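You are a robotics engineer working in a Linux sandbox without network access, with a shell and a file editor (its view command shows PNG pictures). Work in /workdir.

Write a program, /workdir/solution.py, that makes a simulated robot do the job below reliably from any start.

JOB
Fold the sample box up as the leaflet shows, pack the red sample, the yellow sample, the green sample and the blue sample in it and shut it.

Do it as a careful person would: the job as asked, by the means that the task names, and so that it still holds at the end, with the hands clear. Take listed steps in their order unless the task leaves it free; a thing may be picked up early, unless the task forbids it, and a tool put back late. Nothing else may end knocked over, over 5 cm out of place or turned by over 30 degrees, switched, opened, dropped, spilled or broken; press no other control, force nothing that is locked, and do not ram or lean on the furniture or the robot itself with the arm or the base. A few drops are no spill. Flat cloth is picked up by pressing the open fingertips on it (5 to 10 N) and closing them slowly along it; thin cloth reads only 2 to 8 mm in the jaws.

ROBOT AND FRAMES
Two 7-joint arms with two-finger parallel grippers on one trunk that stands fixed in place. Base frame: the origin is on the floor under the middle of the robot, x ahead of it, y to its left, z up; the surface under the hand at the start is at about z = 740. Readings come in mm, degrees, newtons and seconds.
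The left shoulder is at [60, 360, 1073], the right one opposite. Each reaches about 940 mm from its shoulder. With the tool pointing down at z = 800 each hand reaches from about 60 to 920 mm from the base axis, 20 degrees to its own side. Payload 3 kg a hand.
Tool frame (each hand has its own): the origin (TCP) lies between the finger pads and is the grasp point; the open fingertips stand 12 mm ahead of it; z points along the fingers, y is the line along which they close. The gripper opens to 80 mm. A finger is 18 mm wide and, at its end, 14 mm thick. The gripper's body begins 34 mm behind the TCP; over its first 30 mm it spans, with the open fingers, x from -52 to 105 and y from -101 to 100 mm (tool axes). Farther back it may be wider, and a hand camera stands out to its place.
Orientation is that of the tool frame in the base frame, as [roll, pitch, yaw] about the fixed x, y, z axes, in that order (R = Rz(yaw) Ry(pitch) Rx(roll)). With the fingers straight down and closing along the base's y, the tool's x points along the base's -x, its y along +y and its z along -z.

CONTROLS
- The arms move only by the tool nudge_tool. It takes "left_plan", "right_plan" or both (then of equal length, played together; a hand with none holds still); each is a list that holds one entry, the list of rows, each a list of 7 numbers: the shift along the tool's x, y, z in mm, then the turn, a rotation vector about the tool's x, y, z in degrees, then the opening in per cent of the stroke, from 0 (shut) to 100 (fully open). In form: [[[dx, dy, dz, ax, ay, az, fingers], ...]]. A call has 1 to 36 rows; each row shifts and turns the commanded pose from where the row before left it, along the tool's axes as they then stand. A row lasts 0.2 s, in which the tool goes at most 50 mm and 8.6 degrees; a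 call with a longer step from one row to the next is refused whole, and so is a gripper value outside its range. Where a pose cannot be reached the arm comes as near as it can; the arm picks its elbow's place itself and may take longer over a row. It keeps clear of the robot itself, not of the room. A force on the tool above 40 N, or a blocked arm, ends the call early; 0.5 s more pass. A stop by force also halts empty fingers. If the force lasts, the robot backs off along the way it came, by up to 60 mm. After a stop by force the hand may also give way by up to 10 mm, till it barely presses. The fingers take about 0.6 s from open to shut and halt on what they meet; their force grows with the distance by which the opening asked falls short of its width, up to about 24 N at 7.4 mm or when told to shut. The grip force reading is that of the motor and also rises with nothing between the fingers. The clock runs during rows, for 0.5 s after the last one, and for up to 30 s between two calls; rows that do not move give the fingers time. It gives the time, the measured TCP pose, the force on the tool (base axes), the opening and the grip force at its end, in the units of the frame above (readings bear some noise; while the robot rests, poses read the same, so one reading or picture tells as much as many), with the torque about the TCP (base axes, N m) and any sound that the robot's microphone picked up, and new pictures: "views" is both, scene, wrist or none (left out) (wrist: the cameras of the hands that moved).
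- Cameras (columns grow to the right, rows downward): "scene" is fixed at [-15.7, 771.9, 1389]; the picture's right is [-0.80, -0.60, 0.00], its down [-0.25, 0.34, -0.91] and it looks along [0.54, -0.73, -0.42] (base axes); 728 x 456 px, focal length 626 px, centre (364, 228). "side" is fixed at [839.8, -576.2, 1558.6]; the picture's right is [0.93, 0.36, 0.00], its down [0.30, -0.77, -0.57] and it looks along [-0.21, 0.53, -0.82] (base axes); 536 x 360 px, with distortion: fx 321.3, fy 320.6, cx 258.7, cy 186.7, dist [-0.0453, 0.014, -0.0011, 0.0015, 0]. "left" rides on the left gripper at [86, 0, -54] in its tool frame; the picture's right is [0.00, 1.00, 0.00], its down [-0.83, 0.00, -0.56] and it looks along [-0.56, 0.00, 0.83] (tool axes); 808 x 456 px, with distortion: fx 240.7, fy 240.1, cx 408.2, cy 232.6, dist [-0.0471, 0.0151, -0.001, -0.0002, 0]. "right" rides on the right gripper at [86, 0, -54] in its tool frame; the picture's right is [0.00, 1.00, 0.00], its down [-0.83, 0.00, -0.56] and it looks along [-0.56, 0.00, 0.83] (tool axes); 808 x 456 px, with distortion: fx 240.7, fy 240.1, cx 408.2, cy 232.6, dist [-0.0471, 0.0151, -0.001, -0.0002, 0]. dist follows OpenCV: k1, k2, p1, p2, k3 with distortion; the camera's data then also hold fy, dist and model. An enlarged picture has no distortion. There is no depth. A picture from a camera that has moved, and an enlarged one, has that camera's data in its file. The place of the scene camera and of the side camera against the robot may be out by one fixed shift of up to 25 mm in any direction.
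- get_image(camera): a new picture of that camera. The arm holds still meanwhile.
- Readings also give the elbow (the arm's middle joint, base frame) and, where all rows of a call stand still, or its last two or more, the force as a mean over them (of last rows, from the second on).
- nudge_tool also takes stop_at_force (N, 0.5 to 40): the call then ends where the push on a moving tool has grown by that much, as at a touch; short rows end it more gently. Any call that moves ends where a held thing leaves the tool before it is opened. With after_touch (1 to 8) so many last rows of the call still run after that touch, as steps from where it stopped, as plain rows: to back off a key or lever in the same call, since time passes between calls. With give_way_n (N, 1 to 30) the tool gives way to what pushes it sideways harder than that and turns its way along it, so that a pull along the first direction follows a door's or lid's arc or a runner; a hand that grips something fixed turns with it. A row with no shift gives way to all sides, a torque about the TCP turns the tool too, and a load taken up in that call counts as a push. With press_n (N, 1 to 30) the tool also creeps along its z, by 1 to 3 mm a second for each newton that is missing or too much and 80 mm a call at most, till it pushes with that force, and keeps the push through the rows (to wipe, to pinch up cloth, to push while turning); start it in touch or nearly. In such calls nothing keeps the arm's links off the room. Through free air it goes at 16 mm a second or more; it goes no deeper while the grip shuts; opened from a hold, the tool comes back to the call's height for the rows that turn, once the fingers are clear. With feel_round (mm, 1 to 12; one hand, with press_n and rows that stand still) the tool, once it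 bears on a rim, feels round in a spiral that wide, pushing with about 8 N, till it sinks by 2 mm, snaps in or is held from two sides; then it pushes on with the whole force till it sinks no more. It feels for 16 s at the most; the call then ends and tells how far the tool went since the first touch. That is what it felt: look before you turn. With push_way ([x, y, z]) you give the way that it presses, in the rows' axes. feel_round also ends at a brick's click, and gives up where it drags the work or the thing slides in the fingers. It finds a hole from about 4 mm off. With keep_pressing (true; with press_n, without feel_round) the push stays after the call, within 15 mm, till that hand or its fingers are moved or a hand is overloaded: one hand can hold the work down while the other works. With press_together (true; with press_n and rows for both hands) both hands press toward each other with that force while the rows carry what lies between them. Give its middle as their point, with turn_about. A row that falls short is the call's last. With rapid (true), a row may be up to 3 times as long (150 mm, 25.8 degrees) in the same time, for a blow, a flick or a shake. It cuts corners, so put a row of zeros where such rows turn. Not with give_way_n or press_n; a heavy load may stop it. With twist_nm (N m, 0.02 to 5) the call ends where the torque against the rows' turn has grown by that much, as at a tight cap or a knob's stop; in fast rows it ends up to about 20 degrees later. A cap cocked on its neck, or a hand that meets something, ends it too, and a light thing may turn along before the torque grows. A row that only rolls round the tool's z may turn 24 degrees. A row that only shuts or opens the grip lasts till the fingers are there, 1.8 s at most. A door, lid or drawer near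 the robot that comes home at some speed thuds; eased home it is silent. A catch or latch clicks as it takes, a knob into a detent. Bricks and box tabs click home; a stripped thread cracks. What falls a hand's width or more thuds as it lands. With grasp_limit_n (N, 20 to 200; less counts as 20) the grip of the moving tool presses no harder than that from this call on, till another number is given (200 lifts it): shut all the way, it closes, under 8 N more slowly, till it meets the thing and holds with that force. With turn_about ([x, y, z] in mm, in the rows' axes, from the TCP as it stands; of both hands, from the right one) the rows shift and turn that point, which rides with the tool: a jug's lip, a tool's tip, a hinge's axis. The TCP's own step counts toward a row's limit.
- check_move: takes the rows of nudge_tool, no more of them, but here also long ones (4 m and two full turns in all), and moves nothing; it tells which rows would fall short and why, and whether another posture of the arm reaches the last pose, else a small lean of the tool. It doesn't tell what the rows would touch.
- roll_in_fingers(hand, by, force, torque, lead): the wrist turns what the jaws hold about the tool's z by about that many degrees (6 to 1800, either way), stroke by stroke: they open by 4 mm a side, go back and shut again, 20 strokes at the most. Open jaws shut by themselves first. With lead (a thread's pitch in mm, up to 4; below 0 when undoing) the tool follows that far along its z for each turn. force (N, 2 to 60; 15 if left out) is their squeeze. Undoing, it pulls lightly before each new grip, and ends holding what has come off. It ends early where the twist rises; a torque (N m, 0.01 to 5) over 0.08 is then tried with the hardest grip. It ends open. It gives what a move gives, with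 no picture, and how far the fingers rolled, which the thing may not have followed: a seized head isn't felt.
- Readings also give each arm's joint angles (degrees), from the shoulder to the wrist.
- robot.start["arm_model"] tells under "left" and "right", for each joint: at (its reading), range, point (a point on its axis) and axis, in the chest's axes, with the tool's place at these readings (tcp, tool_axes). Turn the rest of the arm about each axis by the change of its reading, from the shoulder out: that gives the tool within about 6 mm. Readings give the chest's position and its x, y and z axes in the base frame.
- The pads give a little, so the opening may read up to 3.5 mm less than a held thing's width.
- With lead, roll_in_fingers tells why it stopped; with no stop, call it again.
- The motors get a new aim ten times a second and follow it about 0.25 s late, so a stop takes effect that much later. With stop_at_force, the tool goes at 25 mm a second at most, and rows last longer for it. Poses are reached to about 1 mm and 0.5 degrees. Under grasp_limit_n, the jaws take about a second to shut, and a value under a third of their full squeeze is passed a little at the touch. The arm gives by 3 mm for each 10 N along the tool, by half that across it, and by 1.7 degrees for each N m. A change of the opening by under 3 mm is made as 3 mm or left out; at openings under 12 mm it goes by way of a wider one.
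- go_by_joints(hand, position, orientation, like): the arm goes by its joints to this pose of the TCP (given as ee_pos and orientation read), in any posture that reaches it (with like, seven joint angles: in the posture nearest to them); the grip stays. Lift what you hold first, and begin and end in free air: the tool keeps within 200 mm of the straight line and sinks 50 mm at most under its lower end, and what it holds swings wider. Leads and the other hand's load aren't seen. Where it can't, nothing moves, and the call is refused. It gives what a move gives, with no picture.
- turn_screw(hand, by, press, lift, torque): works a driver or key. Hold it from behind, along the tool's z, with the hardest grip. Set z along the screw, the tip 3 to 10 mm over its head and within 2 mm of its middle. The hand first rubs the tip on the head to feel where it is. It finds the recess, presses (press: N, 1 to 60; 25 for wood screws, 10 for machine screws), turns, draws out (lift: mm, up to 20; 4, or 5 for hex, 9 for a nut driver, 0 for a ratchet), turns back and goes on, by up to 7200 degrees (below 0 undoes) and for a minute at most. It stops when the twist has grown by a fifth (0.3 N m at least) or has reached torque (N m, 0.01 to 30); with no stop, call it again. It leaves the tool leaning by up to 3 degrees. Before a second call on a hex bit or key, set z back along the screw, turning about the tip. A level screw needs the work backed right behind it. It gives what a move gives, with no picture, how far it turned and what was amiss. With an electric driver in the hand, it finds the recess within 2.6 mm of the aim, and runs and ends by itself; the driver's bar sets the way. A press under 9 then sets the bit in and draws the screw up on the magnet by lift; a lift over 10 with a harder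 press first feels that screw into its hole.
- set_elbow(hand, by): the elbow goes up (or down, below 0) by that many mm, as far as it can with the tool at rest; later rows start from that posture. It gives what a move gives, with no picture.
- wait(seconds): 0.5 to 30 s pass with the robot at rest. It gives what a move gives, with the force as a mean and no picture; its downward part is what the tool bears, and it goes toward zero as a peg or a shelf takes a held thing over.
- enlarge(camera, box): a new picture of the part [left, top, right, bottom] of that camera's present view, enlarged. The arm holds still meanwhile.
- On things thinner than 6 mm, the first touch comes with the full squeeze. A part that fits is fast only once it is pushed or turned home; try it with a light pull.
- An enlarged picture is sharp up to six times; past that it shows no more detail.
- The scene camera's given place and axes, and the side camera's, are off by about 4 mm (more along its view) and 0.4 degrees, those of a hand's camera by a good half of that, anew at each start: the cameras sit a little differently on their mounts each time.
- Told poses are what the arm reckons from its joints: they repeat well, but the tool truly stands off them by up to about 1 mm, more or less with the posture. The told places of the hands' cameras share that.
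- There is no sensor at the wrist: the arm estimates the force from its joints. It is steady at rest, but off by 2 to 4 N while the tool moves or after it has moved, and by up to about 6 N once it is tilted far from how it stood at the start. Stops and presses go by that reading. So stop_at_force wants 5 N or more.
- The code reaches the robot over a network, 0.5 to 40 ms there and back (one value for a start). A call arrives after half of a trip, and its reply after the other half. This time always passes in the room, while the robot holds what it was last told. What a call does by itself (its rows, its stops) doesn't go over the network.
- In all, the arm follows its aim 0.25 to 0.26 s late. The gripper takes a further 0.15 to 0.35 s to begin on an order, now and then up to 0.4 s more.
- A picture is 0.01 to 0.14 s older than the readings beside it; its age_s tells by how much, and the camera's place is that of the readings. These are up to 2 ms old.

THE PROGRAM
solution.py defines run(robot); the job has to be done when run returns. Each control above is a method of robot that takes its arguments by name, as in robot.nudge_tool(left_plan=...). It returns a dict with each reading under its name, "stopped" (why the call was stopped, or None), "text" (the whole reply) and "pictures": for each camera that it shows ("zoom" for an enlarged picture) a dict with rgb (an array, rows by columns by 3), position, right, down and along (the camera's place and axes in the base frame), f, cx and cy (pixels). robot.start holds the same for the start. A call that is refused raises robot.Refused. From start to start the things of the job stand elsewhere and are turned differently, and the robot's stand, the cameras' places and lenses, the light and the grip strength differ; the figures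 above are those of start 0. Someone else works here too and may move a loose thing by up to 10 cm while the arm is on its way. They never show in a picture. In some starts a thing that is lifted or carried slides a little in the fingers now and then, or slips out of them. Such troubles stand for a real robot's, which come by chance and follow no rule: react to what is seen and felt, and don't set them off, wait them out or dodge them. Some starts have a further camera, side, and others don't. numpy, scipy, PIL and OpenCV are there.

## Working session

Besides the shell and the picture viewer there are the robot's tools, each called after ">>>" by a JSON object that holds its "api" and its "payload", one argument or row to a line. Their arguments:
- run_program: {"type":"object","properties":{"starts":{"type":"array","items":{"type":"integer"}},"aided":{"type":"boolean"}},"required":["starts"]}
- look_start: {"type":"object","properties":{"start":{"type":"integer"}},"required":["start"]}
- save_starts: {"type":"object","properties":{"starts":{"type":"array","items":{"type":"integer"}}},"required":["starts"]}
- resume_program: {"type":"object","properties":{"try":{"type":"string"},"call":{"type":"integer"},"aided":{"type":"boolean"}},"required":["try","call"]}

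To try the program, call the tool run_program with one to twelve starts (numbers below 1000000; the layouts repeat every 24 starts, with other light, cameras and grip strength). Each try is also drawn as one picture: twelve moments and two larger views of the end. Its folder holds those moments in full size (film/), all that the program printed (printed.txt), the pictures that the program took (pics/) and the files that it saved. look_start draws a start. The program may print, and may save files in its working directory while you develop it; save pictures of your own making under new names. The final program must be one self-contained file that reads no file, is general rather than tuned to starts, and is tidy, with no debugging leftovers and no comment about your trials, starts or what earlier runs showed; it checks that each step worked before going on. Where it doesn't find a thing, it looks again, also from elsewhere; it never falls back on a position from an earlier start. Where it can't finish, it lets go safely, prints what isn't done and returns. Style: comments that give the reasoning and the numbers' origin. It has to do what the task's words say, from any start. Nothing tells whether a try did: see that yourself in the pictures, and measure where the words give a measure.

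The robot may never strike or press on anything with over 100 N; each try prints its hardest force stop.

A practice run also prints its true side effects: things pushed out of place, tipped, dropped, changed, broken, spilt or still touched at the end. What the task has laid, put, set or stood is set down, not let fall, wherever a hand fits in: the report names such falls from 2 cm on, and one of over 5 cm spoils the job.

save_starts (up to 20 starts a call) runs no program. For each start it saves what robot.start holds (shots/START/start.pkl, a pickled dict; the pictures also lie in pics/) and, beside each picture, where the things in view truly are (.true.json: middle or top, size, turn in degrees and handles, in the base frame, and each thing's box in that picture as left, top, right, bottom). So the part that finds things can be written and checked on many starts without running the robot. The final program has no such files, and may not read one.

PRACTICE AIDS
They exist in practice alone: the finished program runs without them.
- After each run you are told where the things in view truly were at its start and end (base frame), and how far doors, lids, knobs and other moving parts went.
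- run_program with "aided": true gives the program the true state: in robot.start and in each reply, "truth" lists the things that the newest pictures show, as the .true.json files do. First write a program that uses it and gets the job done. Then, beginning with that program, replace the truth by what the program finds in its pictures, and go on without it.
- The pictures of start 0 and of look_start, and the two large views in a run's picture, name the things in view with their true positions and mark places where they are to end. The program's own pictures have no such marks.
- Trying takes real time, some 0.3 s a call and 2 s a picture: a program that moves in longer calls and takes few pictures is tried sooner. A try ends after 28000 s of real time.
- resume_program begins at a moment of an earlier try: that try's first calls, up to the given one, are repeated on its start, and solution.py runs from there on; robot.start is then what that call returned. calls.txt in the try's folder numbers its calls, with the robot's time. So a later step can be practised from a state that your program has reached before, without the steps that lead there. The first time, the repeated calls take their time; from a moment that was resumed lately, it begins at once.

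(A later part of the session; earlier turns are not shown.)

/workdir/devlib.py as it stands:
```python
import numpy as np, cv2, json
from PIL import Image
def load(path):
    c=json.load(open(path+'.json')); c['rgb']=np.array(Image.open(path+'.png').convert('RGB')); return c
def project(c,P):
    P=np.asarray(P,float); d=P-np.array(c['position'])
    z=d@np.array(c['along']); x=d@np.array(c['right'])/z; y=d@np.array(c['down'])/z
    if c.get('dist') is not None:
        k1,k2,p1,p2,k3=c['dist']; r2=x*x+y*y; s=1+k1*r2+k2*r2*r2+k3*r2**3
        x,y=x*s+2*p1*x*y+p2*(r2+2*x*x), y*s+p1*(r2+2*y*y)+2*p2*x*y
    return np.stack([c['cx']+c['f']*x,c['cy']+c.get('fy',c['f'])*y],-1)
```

View /workdir/start0/pics/000_right.png

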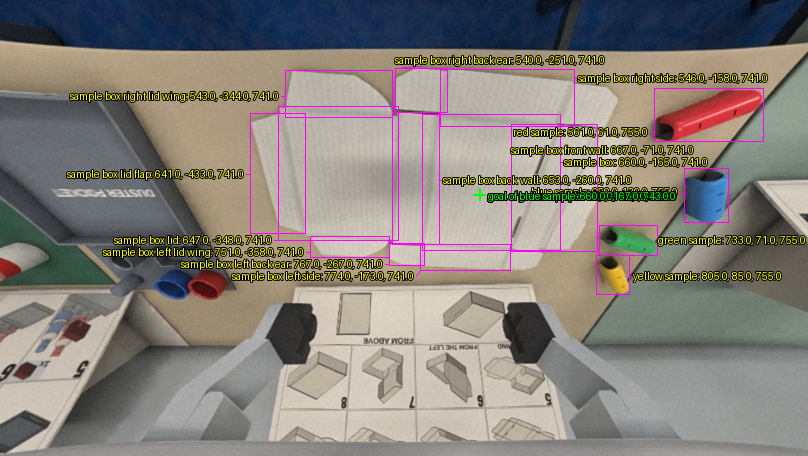

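View /workdir/start0/pics/000_scene.png

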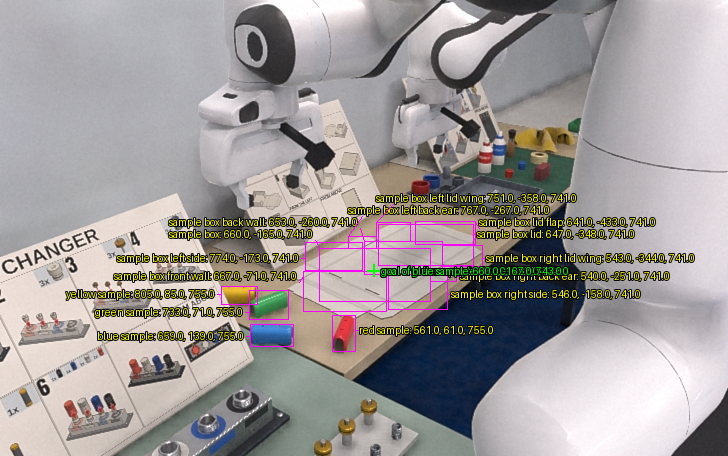

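```bash
cd /workdir; cat tools_list.py; ls v runs; python3 - <<'E'
import pickle,numpy as np,json
s=pickle.load(open('shots/0/start.pkl','rb'))
print(s.keys())
print(json.dumps(s['arm_model'])[:3000])
E
```

```text
import json,glob,pickle
import numpy as np
for s in range(24):
    d={}
    for f in glob.glob(f'shots/{s}/pics/*.true.json'):
        for t in json.load(open(f))['things']: d[t['name']]=t
    st=pickle.load(open(f'shots/{s}/start.pkl','rb'))
    b=d['sample box']
    print(s,b['centre'],b['size'],b['yaw'],b['foot_top_z'], list(st['pictures']), st['left_ee_pos'], st['right_ee_pos'], st['chest position'])
    for n,t in d.items():
        if n.endswith('sample'): print('     ',n,t['centre'],t['size'],t['yaw'],t['tilt'])
    print('     ',[n[11:] for n in d if n.startswith('sample box ')], [n for n in d if 'sample' not in n])
runs:
003_start0
004_start0
005_start0
006_start0
007_start0
008_start0
009_start0
010_start0
011_start0
012_start0
013_start0
014_start0
015_start0
016_start0
017_start0

v:
blank.png
hand.png
leaf.png
right0.png
right1.png
dict_keys(['stopped', 'text', 't', 'left_ee_pos', 'left_orientation', 'left_ft_force', 'left_moment', 'left_width', 'left_gripper_force', 'left_joint angles', 'left_elbow', 'right_ee_pos', 'right_orientation', 'right_ft_force', 'right_moment', 'right_width', 'right_gripper_force', 'right_joint angles', 'right_elbow', 'chest position', 'chest axes', 'pictures', 'arm_model'])
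{"left": {"at": [12.57, -0.98, 4.6, 120.8, 0.09, 60.17, 17.14], "range": [[-164.0, 164.0], [-99.0, 99.0], [-164.0, 164.0], [6.0, 174.0], [-164.0, 164.0], [-33.0, 179.0], [-209.0, 119.0]], "point": [[60.0, 360.0, 0.0], [60.0, 360.0, 0.0], [54.7, 361.2, 316.0], [133.5, 336.8, 317.4], [491.1, 226.5, 197.9], [491.1, 226.5, 197.9], [575.2, 200.6, 91.0]], "axis": [[0.0, 0.0, -1.0], [0.2176, 0.976, 0.0], [0.0167, -0.0037, -0.9999], [0.2952, 0.9554, 0.0014], [-0.8291, 0.2554, 0.4974], [0.2944, 0.9557, 0.0], [-0.0001, 0.0, 1.0]], "slides": [false, false, false, false, false, false, false], "tcp": [575.2, 200.6, -9.0], "tool_axes": [[-1.0, -0.0002, 0.0], [-0.0002, 1.0, 0.0], [0.0001, 0.0, -1.0]]}, "right": {"at": [5.12, 6.37, 4.87, 123.45, -0.7, 50.21, 10.42], "range": [[-164.0, 164.0], [-99.0, 99.0], [-164.0, 164.0], [6.0, 174.0], [-164.0, 164.0], [-33.0, 179.0], [-209.0, 119.0]], "point": [[60.0, -360.0, 0.0], [60.0, -360.0, 0.0], [94.9, -356.9, 314.1], [175.7, -342.6, 304.9], [518.0, -280.7, 122.6], [518.0, -280.7, 122.6], [604.5, -264.8, 15.6]], "axis": [[0.0, 0.0, 1.0], [-0.0893, 0.996, 0.0], [0.1105, 0.0099, 0.9938], [-0.173, 0.9849, 0.0094], [0.7558, 0.1389, -0.64], [-0.1807, 0.9835, 0.0], [0.0, 0.0, -1.0]], "slides": [false, false, false, false, false, false, false], "tcp": [604.5, -264.8, -84.4], "tool_axes": [[-1.0, 0.0001, 0.0], [0.0001, 1.0, 0.0], [0.0, 0.0, -1.0]]}}
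```

```bash
cd /workdir; python3 tools_list.py | cut -c1-260
```

```text
0 [660.0, -165.0, 741.0] [183.0, 143.0, 3.0] 176.0 [740.0, 743.0] ['scene', 'right', 'left', 'side'] [575.0, 200.8, 1064.0] [604.7, -264.5, 988.6] [-0.0, 0.1, 1073.1]
      red sample [561.0, 61.0, 755.0] [72.0, 25.0, 31.0] 115.0 0
      yellow sample [805.0, 85.0, 755.0] [72.0, 25.0, 31.0] 39.0 0
      green sample [733.0, 71.0, 755.0] [72.0, 25.0, 31.0] -105.0 0
      blue sample [659.0, 139.0, 755.0] [72.0, 25.0, 31.0] -146.0 0
      ['inside', 'back wall', 'right back ear', 'lid', 'right lid wing', 'right side', 'left back ear', 'lid flap', 'left lid wing', 'left side', 'front wall'] []
1 [636.0, -224.0, 741.0] [183.0, 143.0, 3.0] -170.0 [740.0, 743.0] ['scene', 'right', 'left', 'side'] [622.0, 253.4, 1079.9] [458.7, -307.7, 1000.4] [-0.0, -0.1, 1073.1]
      red sample [534.0, 48.0, 755.0] [72.0, 25.0, 31.0] -109.0 0
      yellow sample [719.0, 43.0, 755.0] [72.0, 25.0, 31.0] -178.0 0
      green sample [640.0, 13.0, 755.0] [72.0, 25.0, 31.0] 117.0 0
      blue sample [730.0, 108.0, 755.0] [72.0, 25.0, 31.0] -12.0 0
      ['inside', 'right back ear', 'right side', 'right lid wing', 'right front ear', 'back wall', 'lid', 'front wall', 'wall top', 'inner wall'] ['leaflet']
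2 [629.0, -302.0, 741.0] [183.0, 143.0, 3.0] -164.0 [740.0, 743.0] ['scene', 'right', 'left', 'side'] [589.2, 36.6, 990.9] [483.6, -388.0, 994.5] [0.1, -0.0, 1073.0]
      red sample [556.0, 10.0, 755.0] [72.0, 25.0, 31.0] -87.0 0
      yellow sample [594.0, -89.0, 755.0] [72.0, 25.0, 31.0] 4.0 0
      green sample [769.0, -119.0, 755.0] [72.0, 25.0, 31.0] 101.0 0
      blue sample [848.0, -84.0, 755.0] [72.0, 25.0, 31.0] 35.0 0
      ['inside', 'right side', 'right back ear', 'right front ear', 'right lid wing', 'back wall', 'inner wall', 'front wall', 'lid'] ['piston needle']
3 [643.0, -192.0, 741.0] [183.0, 143.0, 3.0] 156.0 [740.0, 743.0] ['scene', 'right', 'left', 'side'] [649.1, 204.5, 994.5] [540.0, -309.9, 1079.9] [0.3, -0.1, 1072.9]
      red sample [565.0, -1.0, 755.0] [72.0, 25.0, 31.0] -180.0 0
      yellow sample [761.0, 11.0, 755.0] [72.0, 25.0, 31.0] 35.0 0
      green sample [755.0, 111.0, 755.0] [72.0, 25.0, 31.0] 13.0 0
      blue sample [595.0, 72.0, 755.0] [72.0, 25.0, 31.0] 128.0 0
      ['inside', 'lid', 'right lid wing', 'back wall', 'right back ear', 'lid flap', 'inner wall'] ['leaflet', 'piston needle']
4 [725.0, -115.0, 741.0] [183.0, 143.0, 3.0] -167.0 [740.0, 743.0] ['scene', 'right', 'left', 'side'] [554.3, 361.6, 1011.7] [663.9, -195.7, 1015.1] [0.1, 0.1, 1073.0]
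      red sample [603.0, 107.0, 755.0] [72.0, 25.0, 31.0] -53.0 0
      yellow sample [762.0, 138.0, 755.0] [72.0, 25.0, 31.0] -68.0 0
      green sample [630.0, 212.0, 755.0] [72.0, 25.0, 31.0] 126.0 0
      blue sample [922.0, 167.0, 755.0] [72.0, 25.0, 31.0] -140.0 0
      ['inside', 'right back ear', 'right side', 'back wall', 'right lid wing', 'lid'] ['piston needle', 'blue bonnet', 'needle stand']
5 [679.0, -192.0, 741.0] [183.0, 143.0, 3.0] -170.0 [740.0, 743.0] ['scene', 'right', 'left', 'side'] [533.4, 223.5, 1077.4] [534.2, -246.9, 1018.8] [-0.1, 0.1, 1073.1]
      red sample [829.0, -5.0, 755.0] [72.0, 25.0, 31.0] -24.0 0
      yellow sample [731.0, 60.0, 755.0] [72.0, 25.0, 31.0] 165.0 0
      green sample [731.0, 161.0, 755.0] [72.0, 25.0, 31.0] -9.0 0
      blue sample [842.0, 92.0, 755.0] [72.0, 25.0, 31.0] -96.0 0
      ['inside', 'right side', 'right back ear', 'right front ear', 'right lid wing', 'back wall', 'front wall'] ['piston needle', 'valve spring']
6 [663.0, -309.0, 741.0] [183.0, 143.0, 3.0] 165.0 [740.0, 743.0] ['scene', 'right', 'left', 'side'] [409.3, 32.1, 1077.7] [447.4, -294.2, 1014.0] [0.0, 0.1, 1073.0]
      red sample [542.0, 30.0, 755.0] [72.0, 25.0, 31.0] -165.0 0
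      yellow sample [631.0, 20.0, 755.0] [72.0, 25.0, 31.0] -38.0 0
      green sample [535.0, -83.0, 755.0] [72.0, 25.0, 31.0] -81.0 0
      blue sample [639.0, -72.0, 755.0] [72.0, 25.0, 31.0] 135.0 0
      ['inside', 'right side', 'right back ear', 'right front ear', 'right lid wing', 'back wall'] ['piston needle', 'valve spring']
7 [676.0, -297.0, 741.0] [183.0, 143.0, 3.0] 155.0 [740.0, 743.0] ['scene', 'right', 'left', 'side'] [670.3, 161.8, 989.9] [588.5, -335.4, 1081.0] [-0.1, 0.0, 1072.8]
      red sample [578.0, -58.0, 755.0] [72.0, 25.0, 31.0] 93.0 0
      yellow sample [649.0, 12.0, 755.0] [72.0, 25.0, 31.0] -105.0 0
      green sample [805.0, 23.0, 755.0] [72.0, 25.0, 31.0] -130.0 0
      blue sample [795.0, -80.0, 755.0] [72.0, 25.0, 31.0] 176.0 0
      ['inside', 'right back ear', 'back wall', 'right side', 'right lid wing', 'lid'] ['leaflet', 'piston needle', 'blue bonnet']
8 [650.0, -245.0, 741.0] [183.0, 143.0, 3.0] -169.0 [740.0, 743.0] ['scene', 'right', 'left', 'side'] [585.3, 176.0, 1027.3] [427.2, -306.6, 1053.7] [-0.0, -0.0, 1072.9]
      red sample [660.0, 96.0, 755.0] [72.0, 25.0, 31.0] 15.0 0
      yellow sample [591.0, -15.0, 755.0] [72.0, 25.0, 31.0] -133.0 0
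      green sample [753.0, -14.0, 755.0] [72.0, 25.0, 31.0] -131.0 0
      blue sample [871.0, 40.0, 755.0] [72.0, 25.0, 31.0] 45.0 0
      ['inside', 'right side', 'right back ear', 'right front ear'] ['piston needle', 'leaflet', 'valve spring', 'needle stand']
9 [703.0, -107.0, 741.0] [183.0, 143.0, 3.0] 174.0 [740.0, 743.0] ['scene', 'right', 'left', 'side'] [587.4, 227.9, 1074.5] [624.2, -236.6, 982.2] [-0.1, 0.1, 1073.0]
      red sample [743.0, 130.0, 755.0] [72.0, 25.0, 31.0] -42.0 0
      yellow sample [667.0, 237.0, 755.0] [72.0, 25.0, 31.0] -164.0 0
      green sample [567.0, 121.0, 755.0] [72.0, 25.0, 31.0] 150.0 0
      blue sample [820.0, 129.0, 755.0] [72.0, 25.0, 31.0] 91.0 0
      ['inside', 'right lid wing', 'right back ear', 'back wall', 'lid', 'right side', 'lid flap', 'left lid wing', 'left back ear', 'left side', 'right front ear'] []
10 [651.0, -215.0, 741.0] [183.0, 143.0, 3.0] 176.0 [740.0, 743.0] ['scene', 'right', 'left', 'side'] [620.8, 249.5, 1008.3] [582.5, -261.7, 1033.6] [-0.1, -0.2, 1073.0]
      red sample [590.0, 57.0, 755.0] [72.0, 25.0, 31.0] -100.0 0
      yellow sample [539.0, -41.0, 755.0] [72.0, 25.0, 31.0] -81.0 0
      green sample [696.0, 89.0, 755.0] [72.0, 25.0, 31.0] 166.0 0
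      blue sample [703.0, 21.0, 755.0] [72.0, 25.0, 31.0] -24.0 0
      ['inside', 'right back ear', 'right side', 'back wall', 'right lid wing', 'lid', 'right front ear'] ['leaflet', 'piston needle', 'blue bonnet']
11 [699.0, -31.0, 741.0] [183.0, 143.0, 3.0] 165.0 [740.0, 743.0] ['scene', 'right', 'left', 'side'] [467.0, 341.6, 1039.9] [633.5, -186.7, 1006.5] [-0.1, 0.0, 1073.1]
      red sample [600.0, 188.0, 755.0] [72.0, 25.0, 31.0] -114.0 0
      yellow sample [681.0, 185.0, 755.0] [72.0, 25.0, 31.0] -86.0 0
      green sample [916.0, 159.0, 755.0] [72.0, 25.0, 31.0] 11.0 0
      blue sample [762.0, 209.0, 755.0] [72.0, 25.0, 31.0] -173.0 0
      ['inside', 'lid', 'back wall', 'right lid wing', 'lid flap', 'right back ear'] ['piston needle', 'valve spring']
12 [665.0, -275.0, 741.0] [183.0, 143.0, 3.0] 178.0 [740.0, 743.0] ['scene', 'right', 'left', 'side'] [620.8, 158.6, 985.4] [523.7, -373.6, 974.7] [-0.2, -0.1, 1073.0]
      red sample [569.0, -59.0, 755.0] [72.0, 25.0, 31.0] 75.0 0
      yellow sample [895.0, -137.0, 755.0] [72.0, 25.0, 31.0] -149.0 0
      green sample [636.0, -43.0, 755.0] [72.0, 25.0, 31.0] -105.0 0
      blue sample [739.0, -36.0, 755.0] [72.0, 25.0, 31.0] 98.0 0
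      ['inside', 'right back ear', 'right lid wing', 'right side', 'back wall', 'lid', 'right front ear'] ['leaflet', 'piston needle']
13 [686.0, -272.0, 741.0] [183.0, 143.0, 3.0] 169.0 [740.0, 743.0] ['scene', 'right', 'left', 'side'] [527.9, 106.1, 1018.1] [464.7, -257.7, 991.8] [0.0, -0.1, 1073.2]
      red sample [631.0, -23.0, 755.0] [72.0, 25.0, 31.0] -105.0 0
      yellow sample [768.0, -55.0, 755.0] [72.0, 25.0, 31.0] 66.0 0
      green sample [836.0, -105.0, 755.0] [72.0, 25.0, 31.0] 109.0 0
      blue sample [709.0, 37.0, 755.0] [72.0, 25.0, 31.0] -125.0 0
      ['inside', 'right side', 'right back ear', 'right front ear'] ['piston needle', 'valve spring', 'needle stand']
14 [630.0, -238.0, 741.0] [183.0, 143.0, 3.0] 172.0 [740.0, 743.0] ['scene', 'right', 'left', 'side'] [639.8, 220.6, 1067.6] [533.8, -292.4, 1035.5] [0.1, -0.1, 1073.0]
      red sample [576.0, 124.0, 755.0] [72.0, 25.0, 31.0] 50.0 0
      yellow sample [766.0, -29.0, 755.0] [72.0, 25.0, 31.0] -177.0 0
      green sample [759.0, 37.0, 755.0] [72.0, 25.0, 31.0] 41.0 0
      blue sample [662.0, 53.0, 755.0] [72.0, 25.0, 31.0] -59.0 0
      ['inside', 'right back ear', 'right side', 'back wall', 'right lid wing', 'lid', 'right front ear', 'front wall', 'left back ear', 'wall top'] ['leaflet']
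15 [685.0, -258.0, 741.0] [183.0, 143.0, 3.0] 170.0 [740.0, 743.0] ['scene', 'right', 'left', 'side'] [557.3, 165.4, 1032.1] [549.7, -412.3, 1053.4] [0.2, -0.2, 1072.9]
      red sample [594.0, -10.0, 755.0] [72.0, 25.0, 31.0] 105.0 0
      yellow sample [529.0, -41.0, 755.0] [72.0, 25.0, 31.0] -74.0 0
      green sample [714.0, 4.0, 755.0] [72.0, 25.0, 31.0] 177.0 0
      blue sample [812.0, 24.0, 755.0] [72.0, 25.0, 31.0] -9.0 0
      ['inside', 'right lid wing', 'right back ear', 'lid', 'back wall', 'lid flap'] ['piston needle', 'leaflet', 'needle stand']
16 [714.0, -124.0, 741.0] [183.0, 143.0, 3.0] -179.0 [740.0, 743.0] ['scene', 'right', 'left', 'side'] [489.7, 164.1, 1073.4] [519.7, -264.2, 1040.2] [0.1, 0.1, 1073.1]
      red sample [554.0, 130.0, 755.0] [72.0, 25.0, 31.0] -1.0 0
      yellow sample [894.0, 58.0, 755.0] [72.0, 25.0, 31.0] -73.0 0
      green sample [542.0, 24.0, 755.0] [72.0, 25.0, 31.0] 91.0 0
      blue sample [835.0, 68.0, 755.0] [72.0, 25.0, 31.0] 79.0 0
      ['inside', 'right back ear', 'right lid wing', 'right side', 'back wall'] ['piston needle', 'valve spring', 'needle stand']
17 [708.0, -108.0, 741.0] [183.0, 143.0, 3.0] -179.0 [740.0, 743.0] ['scene', 'right', 'left', 'side'] [526.0, 300.8, 997.6] [602.7, -290.5, 1069.1] [0.0, -0.1, 1073.1]
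      red sample [612.0, 122.0, 755.0] [72.0, 25.0, 31.0] 142.0 0
      yellow sample [747.0, 193.0, 755.0] [72.0, 25.0, 31.0] 75.0 0
      green sample [734.0, 108.0, 755.0] [72.0, 25.0, 31.0] -154.0 0
      blue sample [834.0, 86.0, 755.0] [72.0, 25.0, 31.0] 89.0 0
      ['inside', 'right lid wing'] ['piston needle', 'valve spring', 'needle stand', 'blue bonnet', 'valve seat']
18 [658.0, -235.0, 741.0] [183.0, 143.0, 3.0] -168.0 [740.0, 743.0] ['scene', 'right', 'left', 'side'] [623.0, 248.9, 1043.8] [625.7, -299.7, 983.8] [-0.0, -0.1, 1073.0]
      red sample [591.0, 36.0, 755.0] [72.0, 25.0, 31.0] -138.0 0
      yellow sample [831.0, 70.0, 755.0] [72.0, 25.0, 31.0] 68.0 0
      green sample [641.0, 122.0, 755.0] [72.0, 25.0, 31.0] -103.0 0
      blue sample [699.0, -8.0, 755.0] [72.0, 25.0, 31.0] -171.0 0
      ['inside', 'back wall', 'right back ear', 'right side', 'lid', 'right lid wing', 'front wall', 'left back ear', 'right front ear', 'left side'] ['leaflet']
19 [735.0, -197.0, 741.0] [183.0, 143.0, 3.0] -179.0 [740.0, 743.0] ['scene', 'right', 'left', 'side'] [558.8, 252.7, 997.8] [474.3, -200.5, 976.2] [0.1, 0.1, 1072.8]
      red sample [679.0, 60.0, 755.0] [72.0, 25.0, 31.0] -126.0 0
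      yellow sample [595.0, 101.0, 755.0] [72.0, 25.0, 31.0] -72.0 0
      green sample [831.0, 22.0, 755.0] [72.0, 25.0, 31.0] -108.0 0
      blue sample [783.0, 117.0, 755.0] [72.0, 25.0, 31.0] 85.0 0
      ['inside', 'right side', 'right back ear', 'right front ear', 'right lid wing'] ['piston needle', 'needle stand', 'blue bonnet', 'leaflet']
20 [707.0, -303.0, 741.0] [183.0, 143.0, 3.0] 176.0 [740.0, 743.0] ['scene', 'right', 'left', 'side'] [572.7, 133.7, 1053.6] [452.0, -302.6, 1075.7] [0.0, 0.1, 1073.1]
      red sample [565.0, -110.0, 755.0] [72.0, 25.0, 31.0] -170.0 0
      yellow sample [817.0, -70.0, 755.0] [72.0, 25.0, 31.0] 14.0 0
      green sample [649.0, -30.0, 755.0] [72.0, 25.0, 31.0] -170.0 0
      blue sample [753.0, 34.0, 755.0] [72.0, 25.0, 31.0] -39.0 0
      ['inside', 'right side', 'right back ear'] ['piston needle', 'leaflet', 'blue bonnet', 'needle stand', 'valve spring']
21 [618.0, -189.0, 741.0] [183.0, 143.0, 3.0] -173.0 [740.0, 743.0] ['scene', 'right', 'left', 'side'] [529.9, 218.0, 1051.4] [569.7, -314.5, 1069.9] [0.1, 0.0, 1073.2]
      red sample [558.0, 70.0, 755.0] [72.0, 25.0, 31.0] 85.0 0
      yellow sample [729.0, 37.0, 755.0] [72.0, 25.0, 31.0] -155.0 0
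      green sample [649.0, 96.0, 755.0] [72.0, 25.0, 31.0] 86.0 0
      blue sample [807.0, 133.0, 755.0] [72.0, 25.0, 31.0] -180.0 0
      ['inside', 'right back ear', 'back wall', 'right lid wing', 'lid', 'right side'] ['piston needle', 'valve spring', 'needle stand']
22 [701.0, -83.0, 741.0] [183.0, 143.0, 3.0] -178.0 [740.0, 743.0] ['scene', 'right', 'left', 'side'] [469.9, 300.5, 1066.3] [531.3, -163.2, 1057.5] [-0.0, 0.1, 1073.1]
      red sample [676.0, 169.0, 755.0] [72.0, 25.0, 31.0] -54.0 0
      yellow sample [572.0, 238.0, 755.0] [72.0, 25.0, 31.0] 141.0 0
      green sample [559.0, 108.0, 755.0] [72.0, 25.0, 31.0] 69.0 0
      blue sample [786.0, 134.0, 755.0] [72.0, 25.0, 31.0] 18.0 0
      ['inside', 'right back ear', 'right side', 'right lid wing'] ['piston needle', 'valve spring', 'needle stand']
23 [671.0, -198.0, 741.0] [183.0, 143.0, 3.0] -174.0 [740.0, 743.0] ['scene', 'right', 'left', 'side'] [554.3, 180.0, 992.4] [613.6, -310.9, 1020.8] [-0.1, 0.0, 1073.1]
      red sample [742.0, 179.0, 755.0] [72.0, 25.0, 31.0] 96.0 0
      yellow sample [668.0, 96.0, 755.0] [72.0, 25.0, 31.0] 117.0 0
      green sample [585.0, 175.0, 755.0] [72.0, 25.0, 31.0] -126.0 0
      blue sample [727.0, 21.0, 755.0] [72.0, 25.0, 31.0] -7.0 0
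      ['inside', 'right back ear', 'back wall', 'right lid wing', 'lid', 'right side', 'lid flap'] ['piston needle', 'valve spring']
```

View /workdir/v/leaf.png

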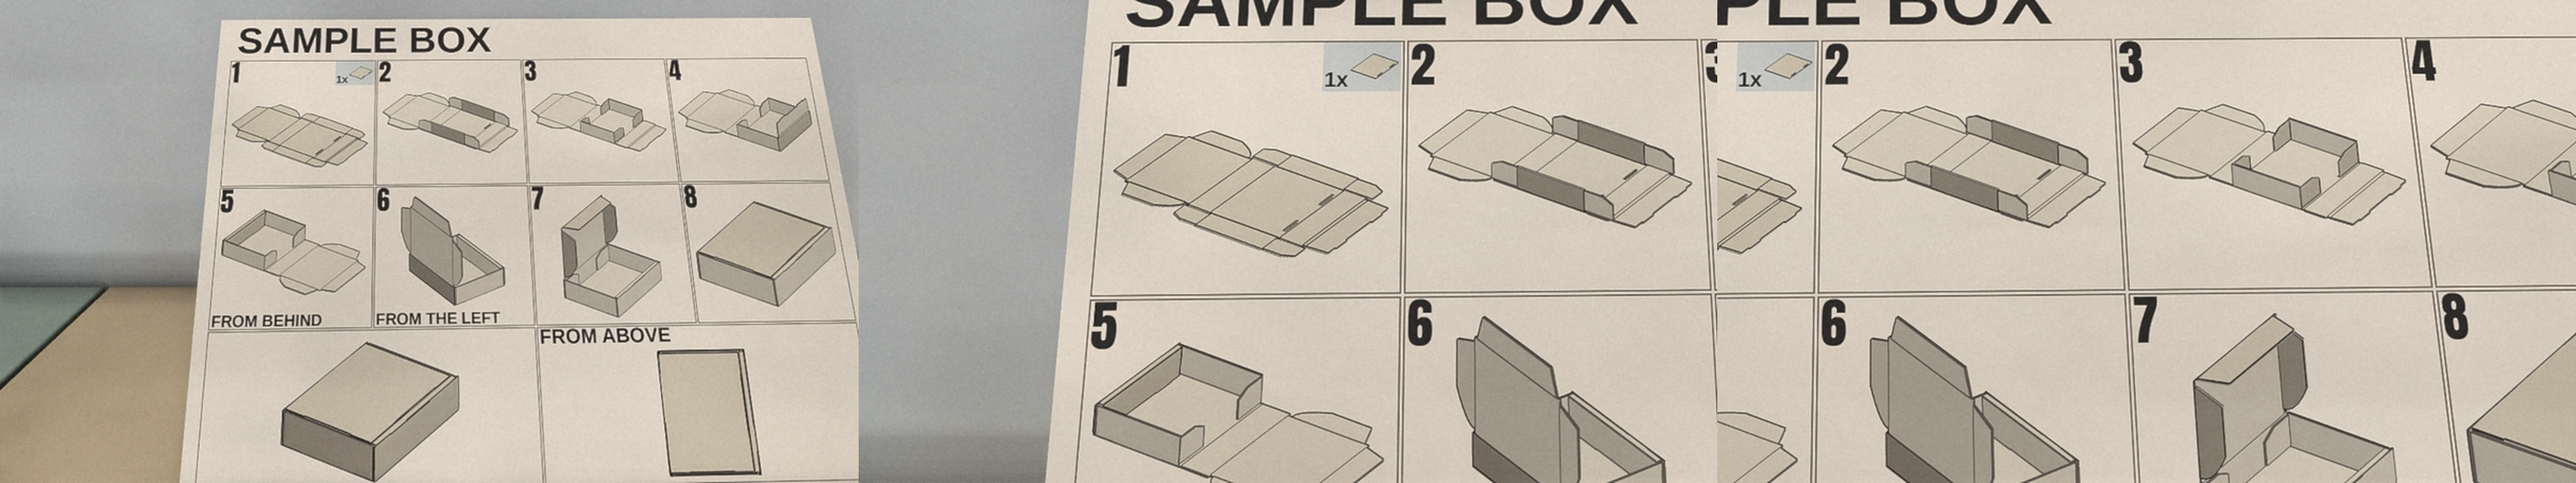

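View /workdir/v/blank.png

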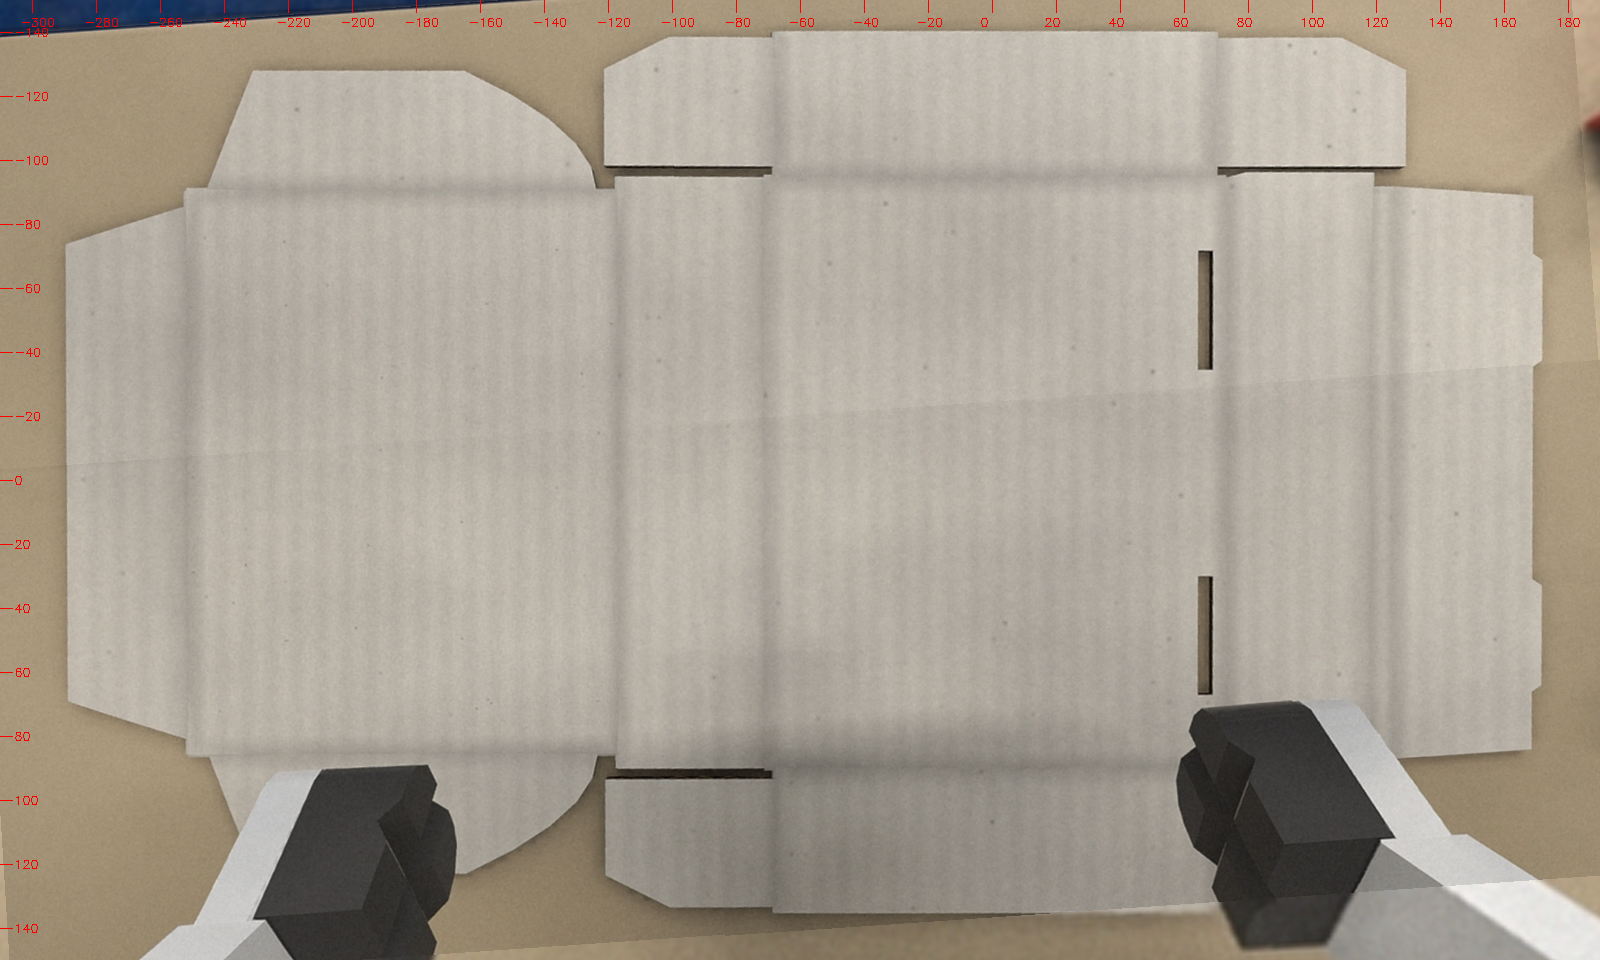

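View /workdir/v/hand.png

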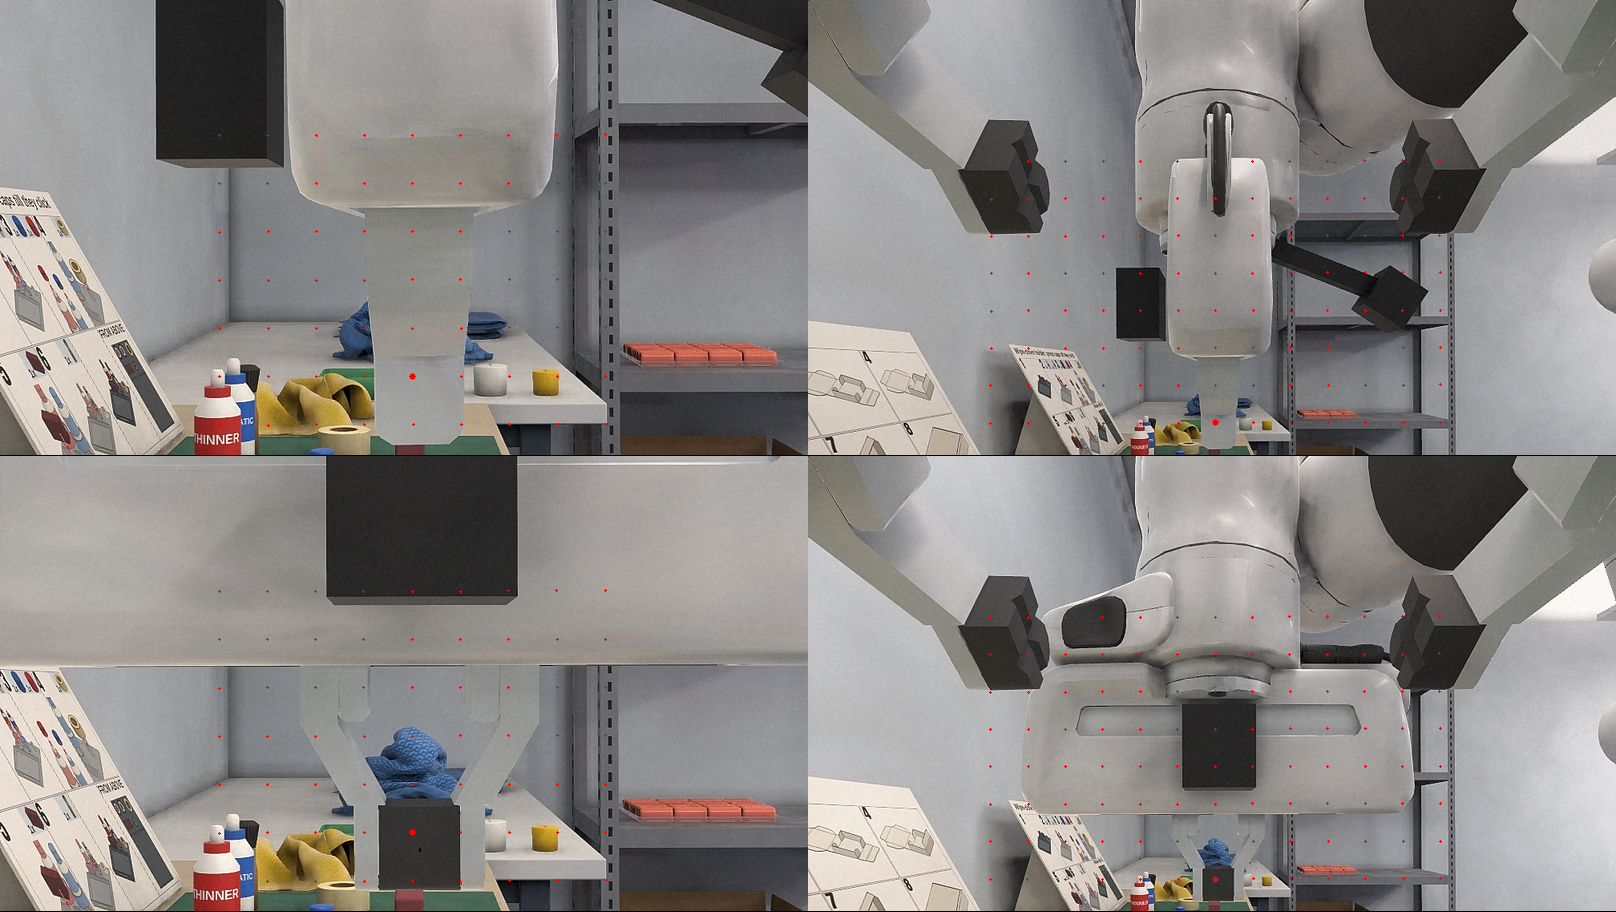

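```bash
cd /workdir
cat > ortho.py <<'E'
import numpy as np, cv2, json, glob, sys
from devlib import *
def truth(s):
    d={}
    for f in glob.glob(f'shots/{s}/pics/*.true.json'):
        for t in json.load(open(f))['things']: d[t['name']]=t
    return d
def ortho(c,x0=400,x1=1100,y0=-700,y1=400,res=2.5,z=740):
    xs=np.arange(x1,x0,-res); ys=np.arange(y1,y0,-res)
    P=np.stack(np.meshgrid(xs,ys,indexing='ij')+(np.full((len(xs),len(ys)),z),),-1) if isinstance(np.meshgrid(xs,ys),tuple) else np.stack(np.meshgrid(xs,ys,indexing='ij')+[np.full((len(xs),len(ys)),z)],-1)
    q=project(c,P).astype(np.float32)
    d=(P-np.array(c['position'])); zz=d@np.array(c['along']); r=np.linalg.norm(d,axis=-1)
    im=cv2.remap(c['rgb'],q[...,0],q[...,1],cv2.INTER_LINEAR)
    im[zz<0.35*r]=0
    return im
if __name__=='__main__':
    tiles=[]
    for s in map(int,sys.argv[1:]):
        f=glob.glob(f'shots/{s}/pics/*_right.png')[0][:-4]
        im=ortho(load(f)).copy()
        for x in range(400,1100,100): cv2.line(im,(0,int((1100-x)/2.5)),(8,int((1100-x)/2.5)),(255,0,0)); cv2.putText(im,str(x),(8,int((1100-x)/2.5)+4),0,0.35,(255,0,0))
        cv2.putText(im,str(s),(400,20),0,0.6,(255,0,0),2)
        cv2.line(im,(160,270),(160,280),(255,0,0),2)
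        tiles.append(im)
    while len(tiles)%4: tiles.append(tiles[0]*0)
    cv2.imwrite('v/o.png',np.vstack([np.hstack(tiles[i:i+4]) for i in range(0,len(tiles),4)])[...,::-1])
E
python3 ortho.py 0 2 4 6 7 11 12 13 15 19 20 22
```

```text
(no output)
```

View /workdir/v/o.png

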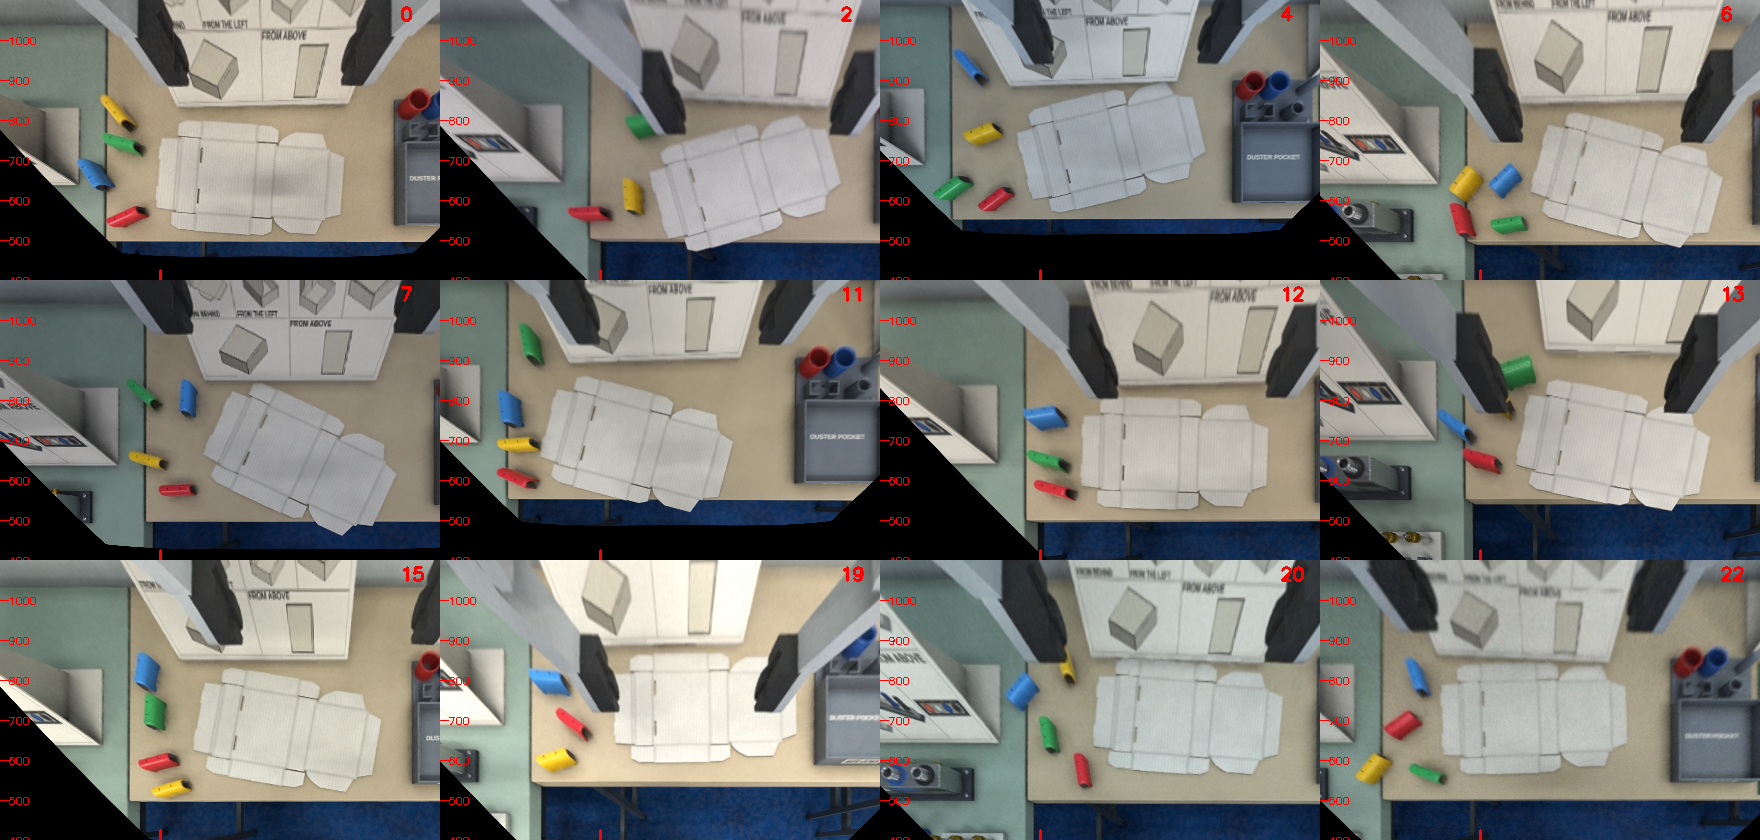

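```bash
cd /workdir; ls runs/015_start0; cat runs/015_start0/calls.txt | cut -c1-150 | head -12; diff lib0.py solution.py | head -60; grep -v '^\s*$' runs/015_start0/printed.txt | cut -c1-200 | head -40
```

```text
calls.txt
film
film.png
pics
printed.txt
solution.py
1 3.7 s nudge_tool
2 5.4 s nudge_tool
3 6.5 s nudge_tool
4 7.8 s nudge_tool
5 9.9 s nudge_tool
6 11.7 s nudge_tool
7 13.4 s nudge_tool
8 15.1 s nudge_tool
9 16.9 s nudge_tool
10 19.8 s nudge_tool
11 21.9 s nudge_tool
12 23.8 s nudge_tool
86a87,109
> def run(robot):
>     g=Rig(robot); g.box()
>     RR=g.B@rot(X,8)@rot(Z,90)@DOWN
>     v=-35
>     def push(path,R=RR):
>         for u,z in path:
>             g.go(right=(g.P(u,v,z),R),step=5); 
>         g.show(f'u{u}','right')
>     back=((-104,44),(-116,42),(-128,36),(-140,30))
>     fw=((-128,36),(-116,42),(-104,44),(-95,44),(-88,42))
>     g.show('s','right')
>     for t in (5,10,30,60):
>         for k in range(max(1,t//30)): g.note(robot.wait(seconds=min(t,30)))
>         g.show(f'wait{t}','right')
>         push(back); push(fw)
>     for i in range(3):
>         push(back); push(fw)
>     push(back)
>     g.note(robot.wait(seconds=30)); g.show('wait','right')
> _run=run
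> def run(robot):
>     try: _run(robot)
>     finally: print('\n'*4000)
hold 7.8 l[ 686.1 -120.9  757.4] F[-5.3  8.7 21.3] w80.0  box[662.0, -169.0, 741.0] y176.0 t0
edge 9.9 r[ 514.1 -194.2  754.2] F[-9.7 -2.1  4.4] w0.0  box[665.0, -170.0, 741.0] y177.0 t0
a15 11.7 r[ 515.1 -194.6  761.3] F[-7.5 -2.7 -3.1] w0.0 RS9 box[665.0, -170.0, 741.0] y177.0 t0
a30 13.4 r[ 518.4 -195.5  770.3] F[-10.7  -4.1  -1.6] w0.0 RS21 box[666.0, -171.0, 741.0] y177.0 t0
a45 15.1 r[ 524.3 -196.2  779.2] F[-13.6  -5.    0.8] w0.0 RS35 box[666.0, -171.0, 741.0] y177.0 t0
a60 16.9 r[ 533.6 -196.8  787.5] F[-12.8  -2.7   4.8] w0.0 RS51 box[666.0, -171.0, 741.0] y177.0 t0
off 19.8 r[ 510.2 -194.3  805.3] F[-1.9 -2.3 -1.3] w0.0 RS21 box[666.0, -171.0, 741.0] y177.0 t0
down 21.9 r[ 514.5 -198.2  774.7] F[-0.7 -1.1 -0.7] w0.0 RS21 box[666.0, -171.0, 741.0] y177.0 t0
u-135 23.8 r[ 529.4 -198.9  777.7] F[-1.1 -0.4 -2.4] w0.0 RS21 box[666.0, -171.0, 741.0] y177.0 t0
u-122 25.5 r[ 542.2 -199.6  781.7] F[-1.1 -0.4 -1.5] w0.0 RS21 box[666.0, -171.0, 741.0] y177.0 t0
u-110 27.3 r[ 554.4 -200.8  784. ] F[-0.9 -0.2 -1.3] w0.0 RS21 box[666.0, -171.0, 741.0] y177.0 t0
u-104 28.4 r[ 560.6 -200.5  783.4] F[-0.4 -0.6 -1.8] w0.0 RS21 box[666.0, -171.0, 741.0] y177.0 t0
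u-98 29.5 r[ 566.3 -200.9  783.5] F[-1.1 -1.  -1.8] w0.0 RS21 box[666.0, -171.0, 741.0] y177.0 t0
u-92 30.9 r[ 572.9 -201.2  783.7] F[-1.1 -2.2 -1.5] w0.0 RS21 box[666.0, -171.0, 741.0] y177.0 t0
u-86 32.2 r[ 578.6 -201.8  781.4] F[-0.3 -2.3 -1.3] w0.0 RS21 box[666.0, -171.0, 741.0] y177.0 t0
u-98 34.0 r[ 566.5 -201.1  783.6] F[-0.1 -2.2 -1. ] w0.0 RS21 box[666.0, -171.0, 741.0] y177.0 t0
u-104 35.1 r[ 560.9 -201.3  783.4] F[-0.1 -0.8 -1.5] w0.0 RS21 box[666.0, -171.0, 741.0] y177.0 t0
u-110 36.2 r[ 554.4 -200.7  783.1] F[ 1.2 -1.9 -0.8] w0.0 RS21 box[666.0, -171.0, 741.0] y177.0 t0
u-116 37.4 r[ 549.1 -200.2  783.8] F[ 1.4 -2.4 -1.2] w0.0 RS21 box[666.0, -171.0, 741.0] y177.0 t0
u-122 38.5 r[ 543.  -200.2  783.7] F[ 0.3 -1.7 -0.3] w0.0 RS21 box[666.0, -171.0, 741.0] y177.0 t0
u-128 39.8 r[ 536.7 -199.9  783.2] F[ 1.4 -2.2 -0.1] w0.0 RS21 box[666.0, -171.0, 741.0] y177.0 t0
u-135 41.1 r[ 529.4 -199.4  783.1] F[ 0.  -2.5 -1.1] w0.0 RS21 box[666.0, -171.0, 741.0] y177.0 t0
u-145 42.7 r[ 520.2 -198.5  783.9] F[-0.6 -1.6 -0.5] w0.0 RS21 box[666.0, -171.0, 741.0] y177.0 t0
wait 48.2 r[ 520.3 -198.5  783.9] F[-0.5 -1.6 -0.4] w0.0 RS21 box[666.0, -171.0, 741.0] y177.0 t0
wait 78.7 r[ 520.3 -198.5  783.9] F[-0.7 -1.7 -0.5] w0.0 RS21 box[666.0, -172.0, 741.0] y177.0 t0
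```

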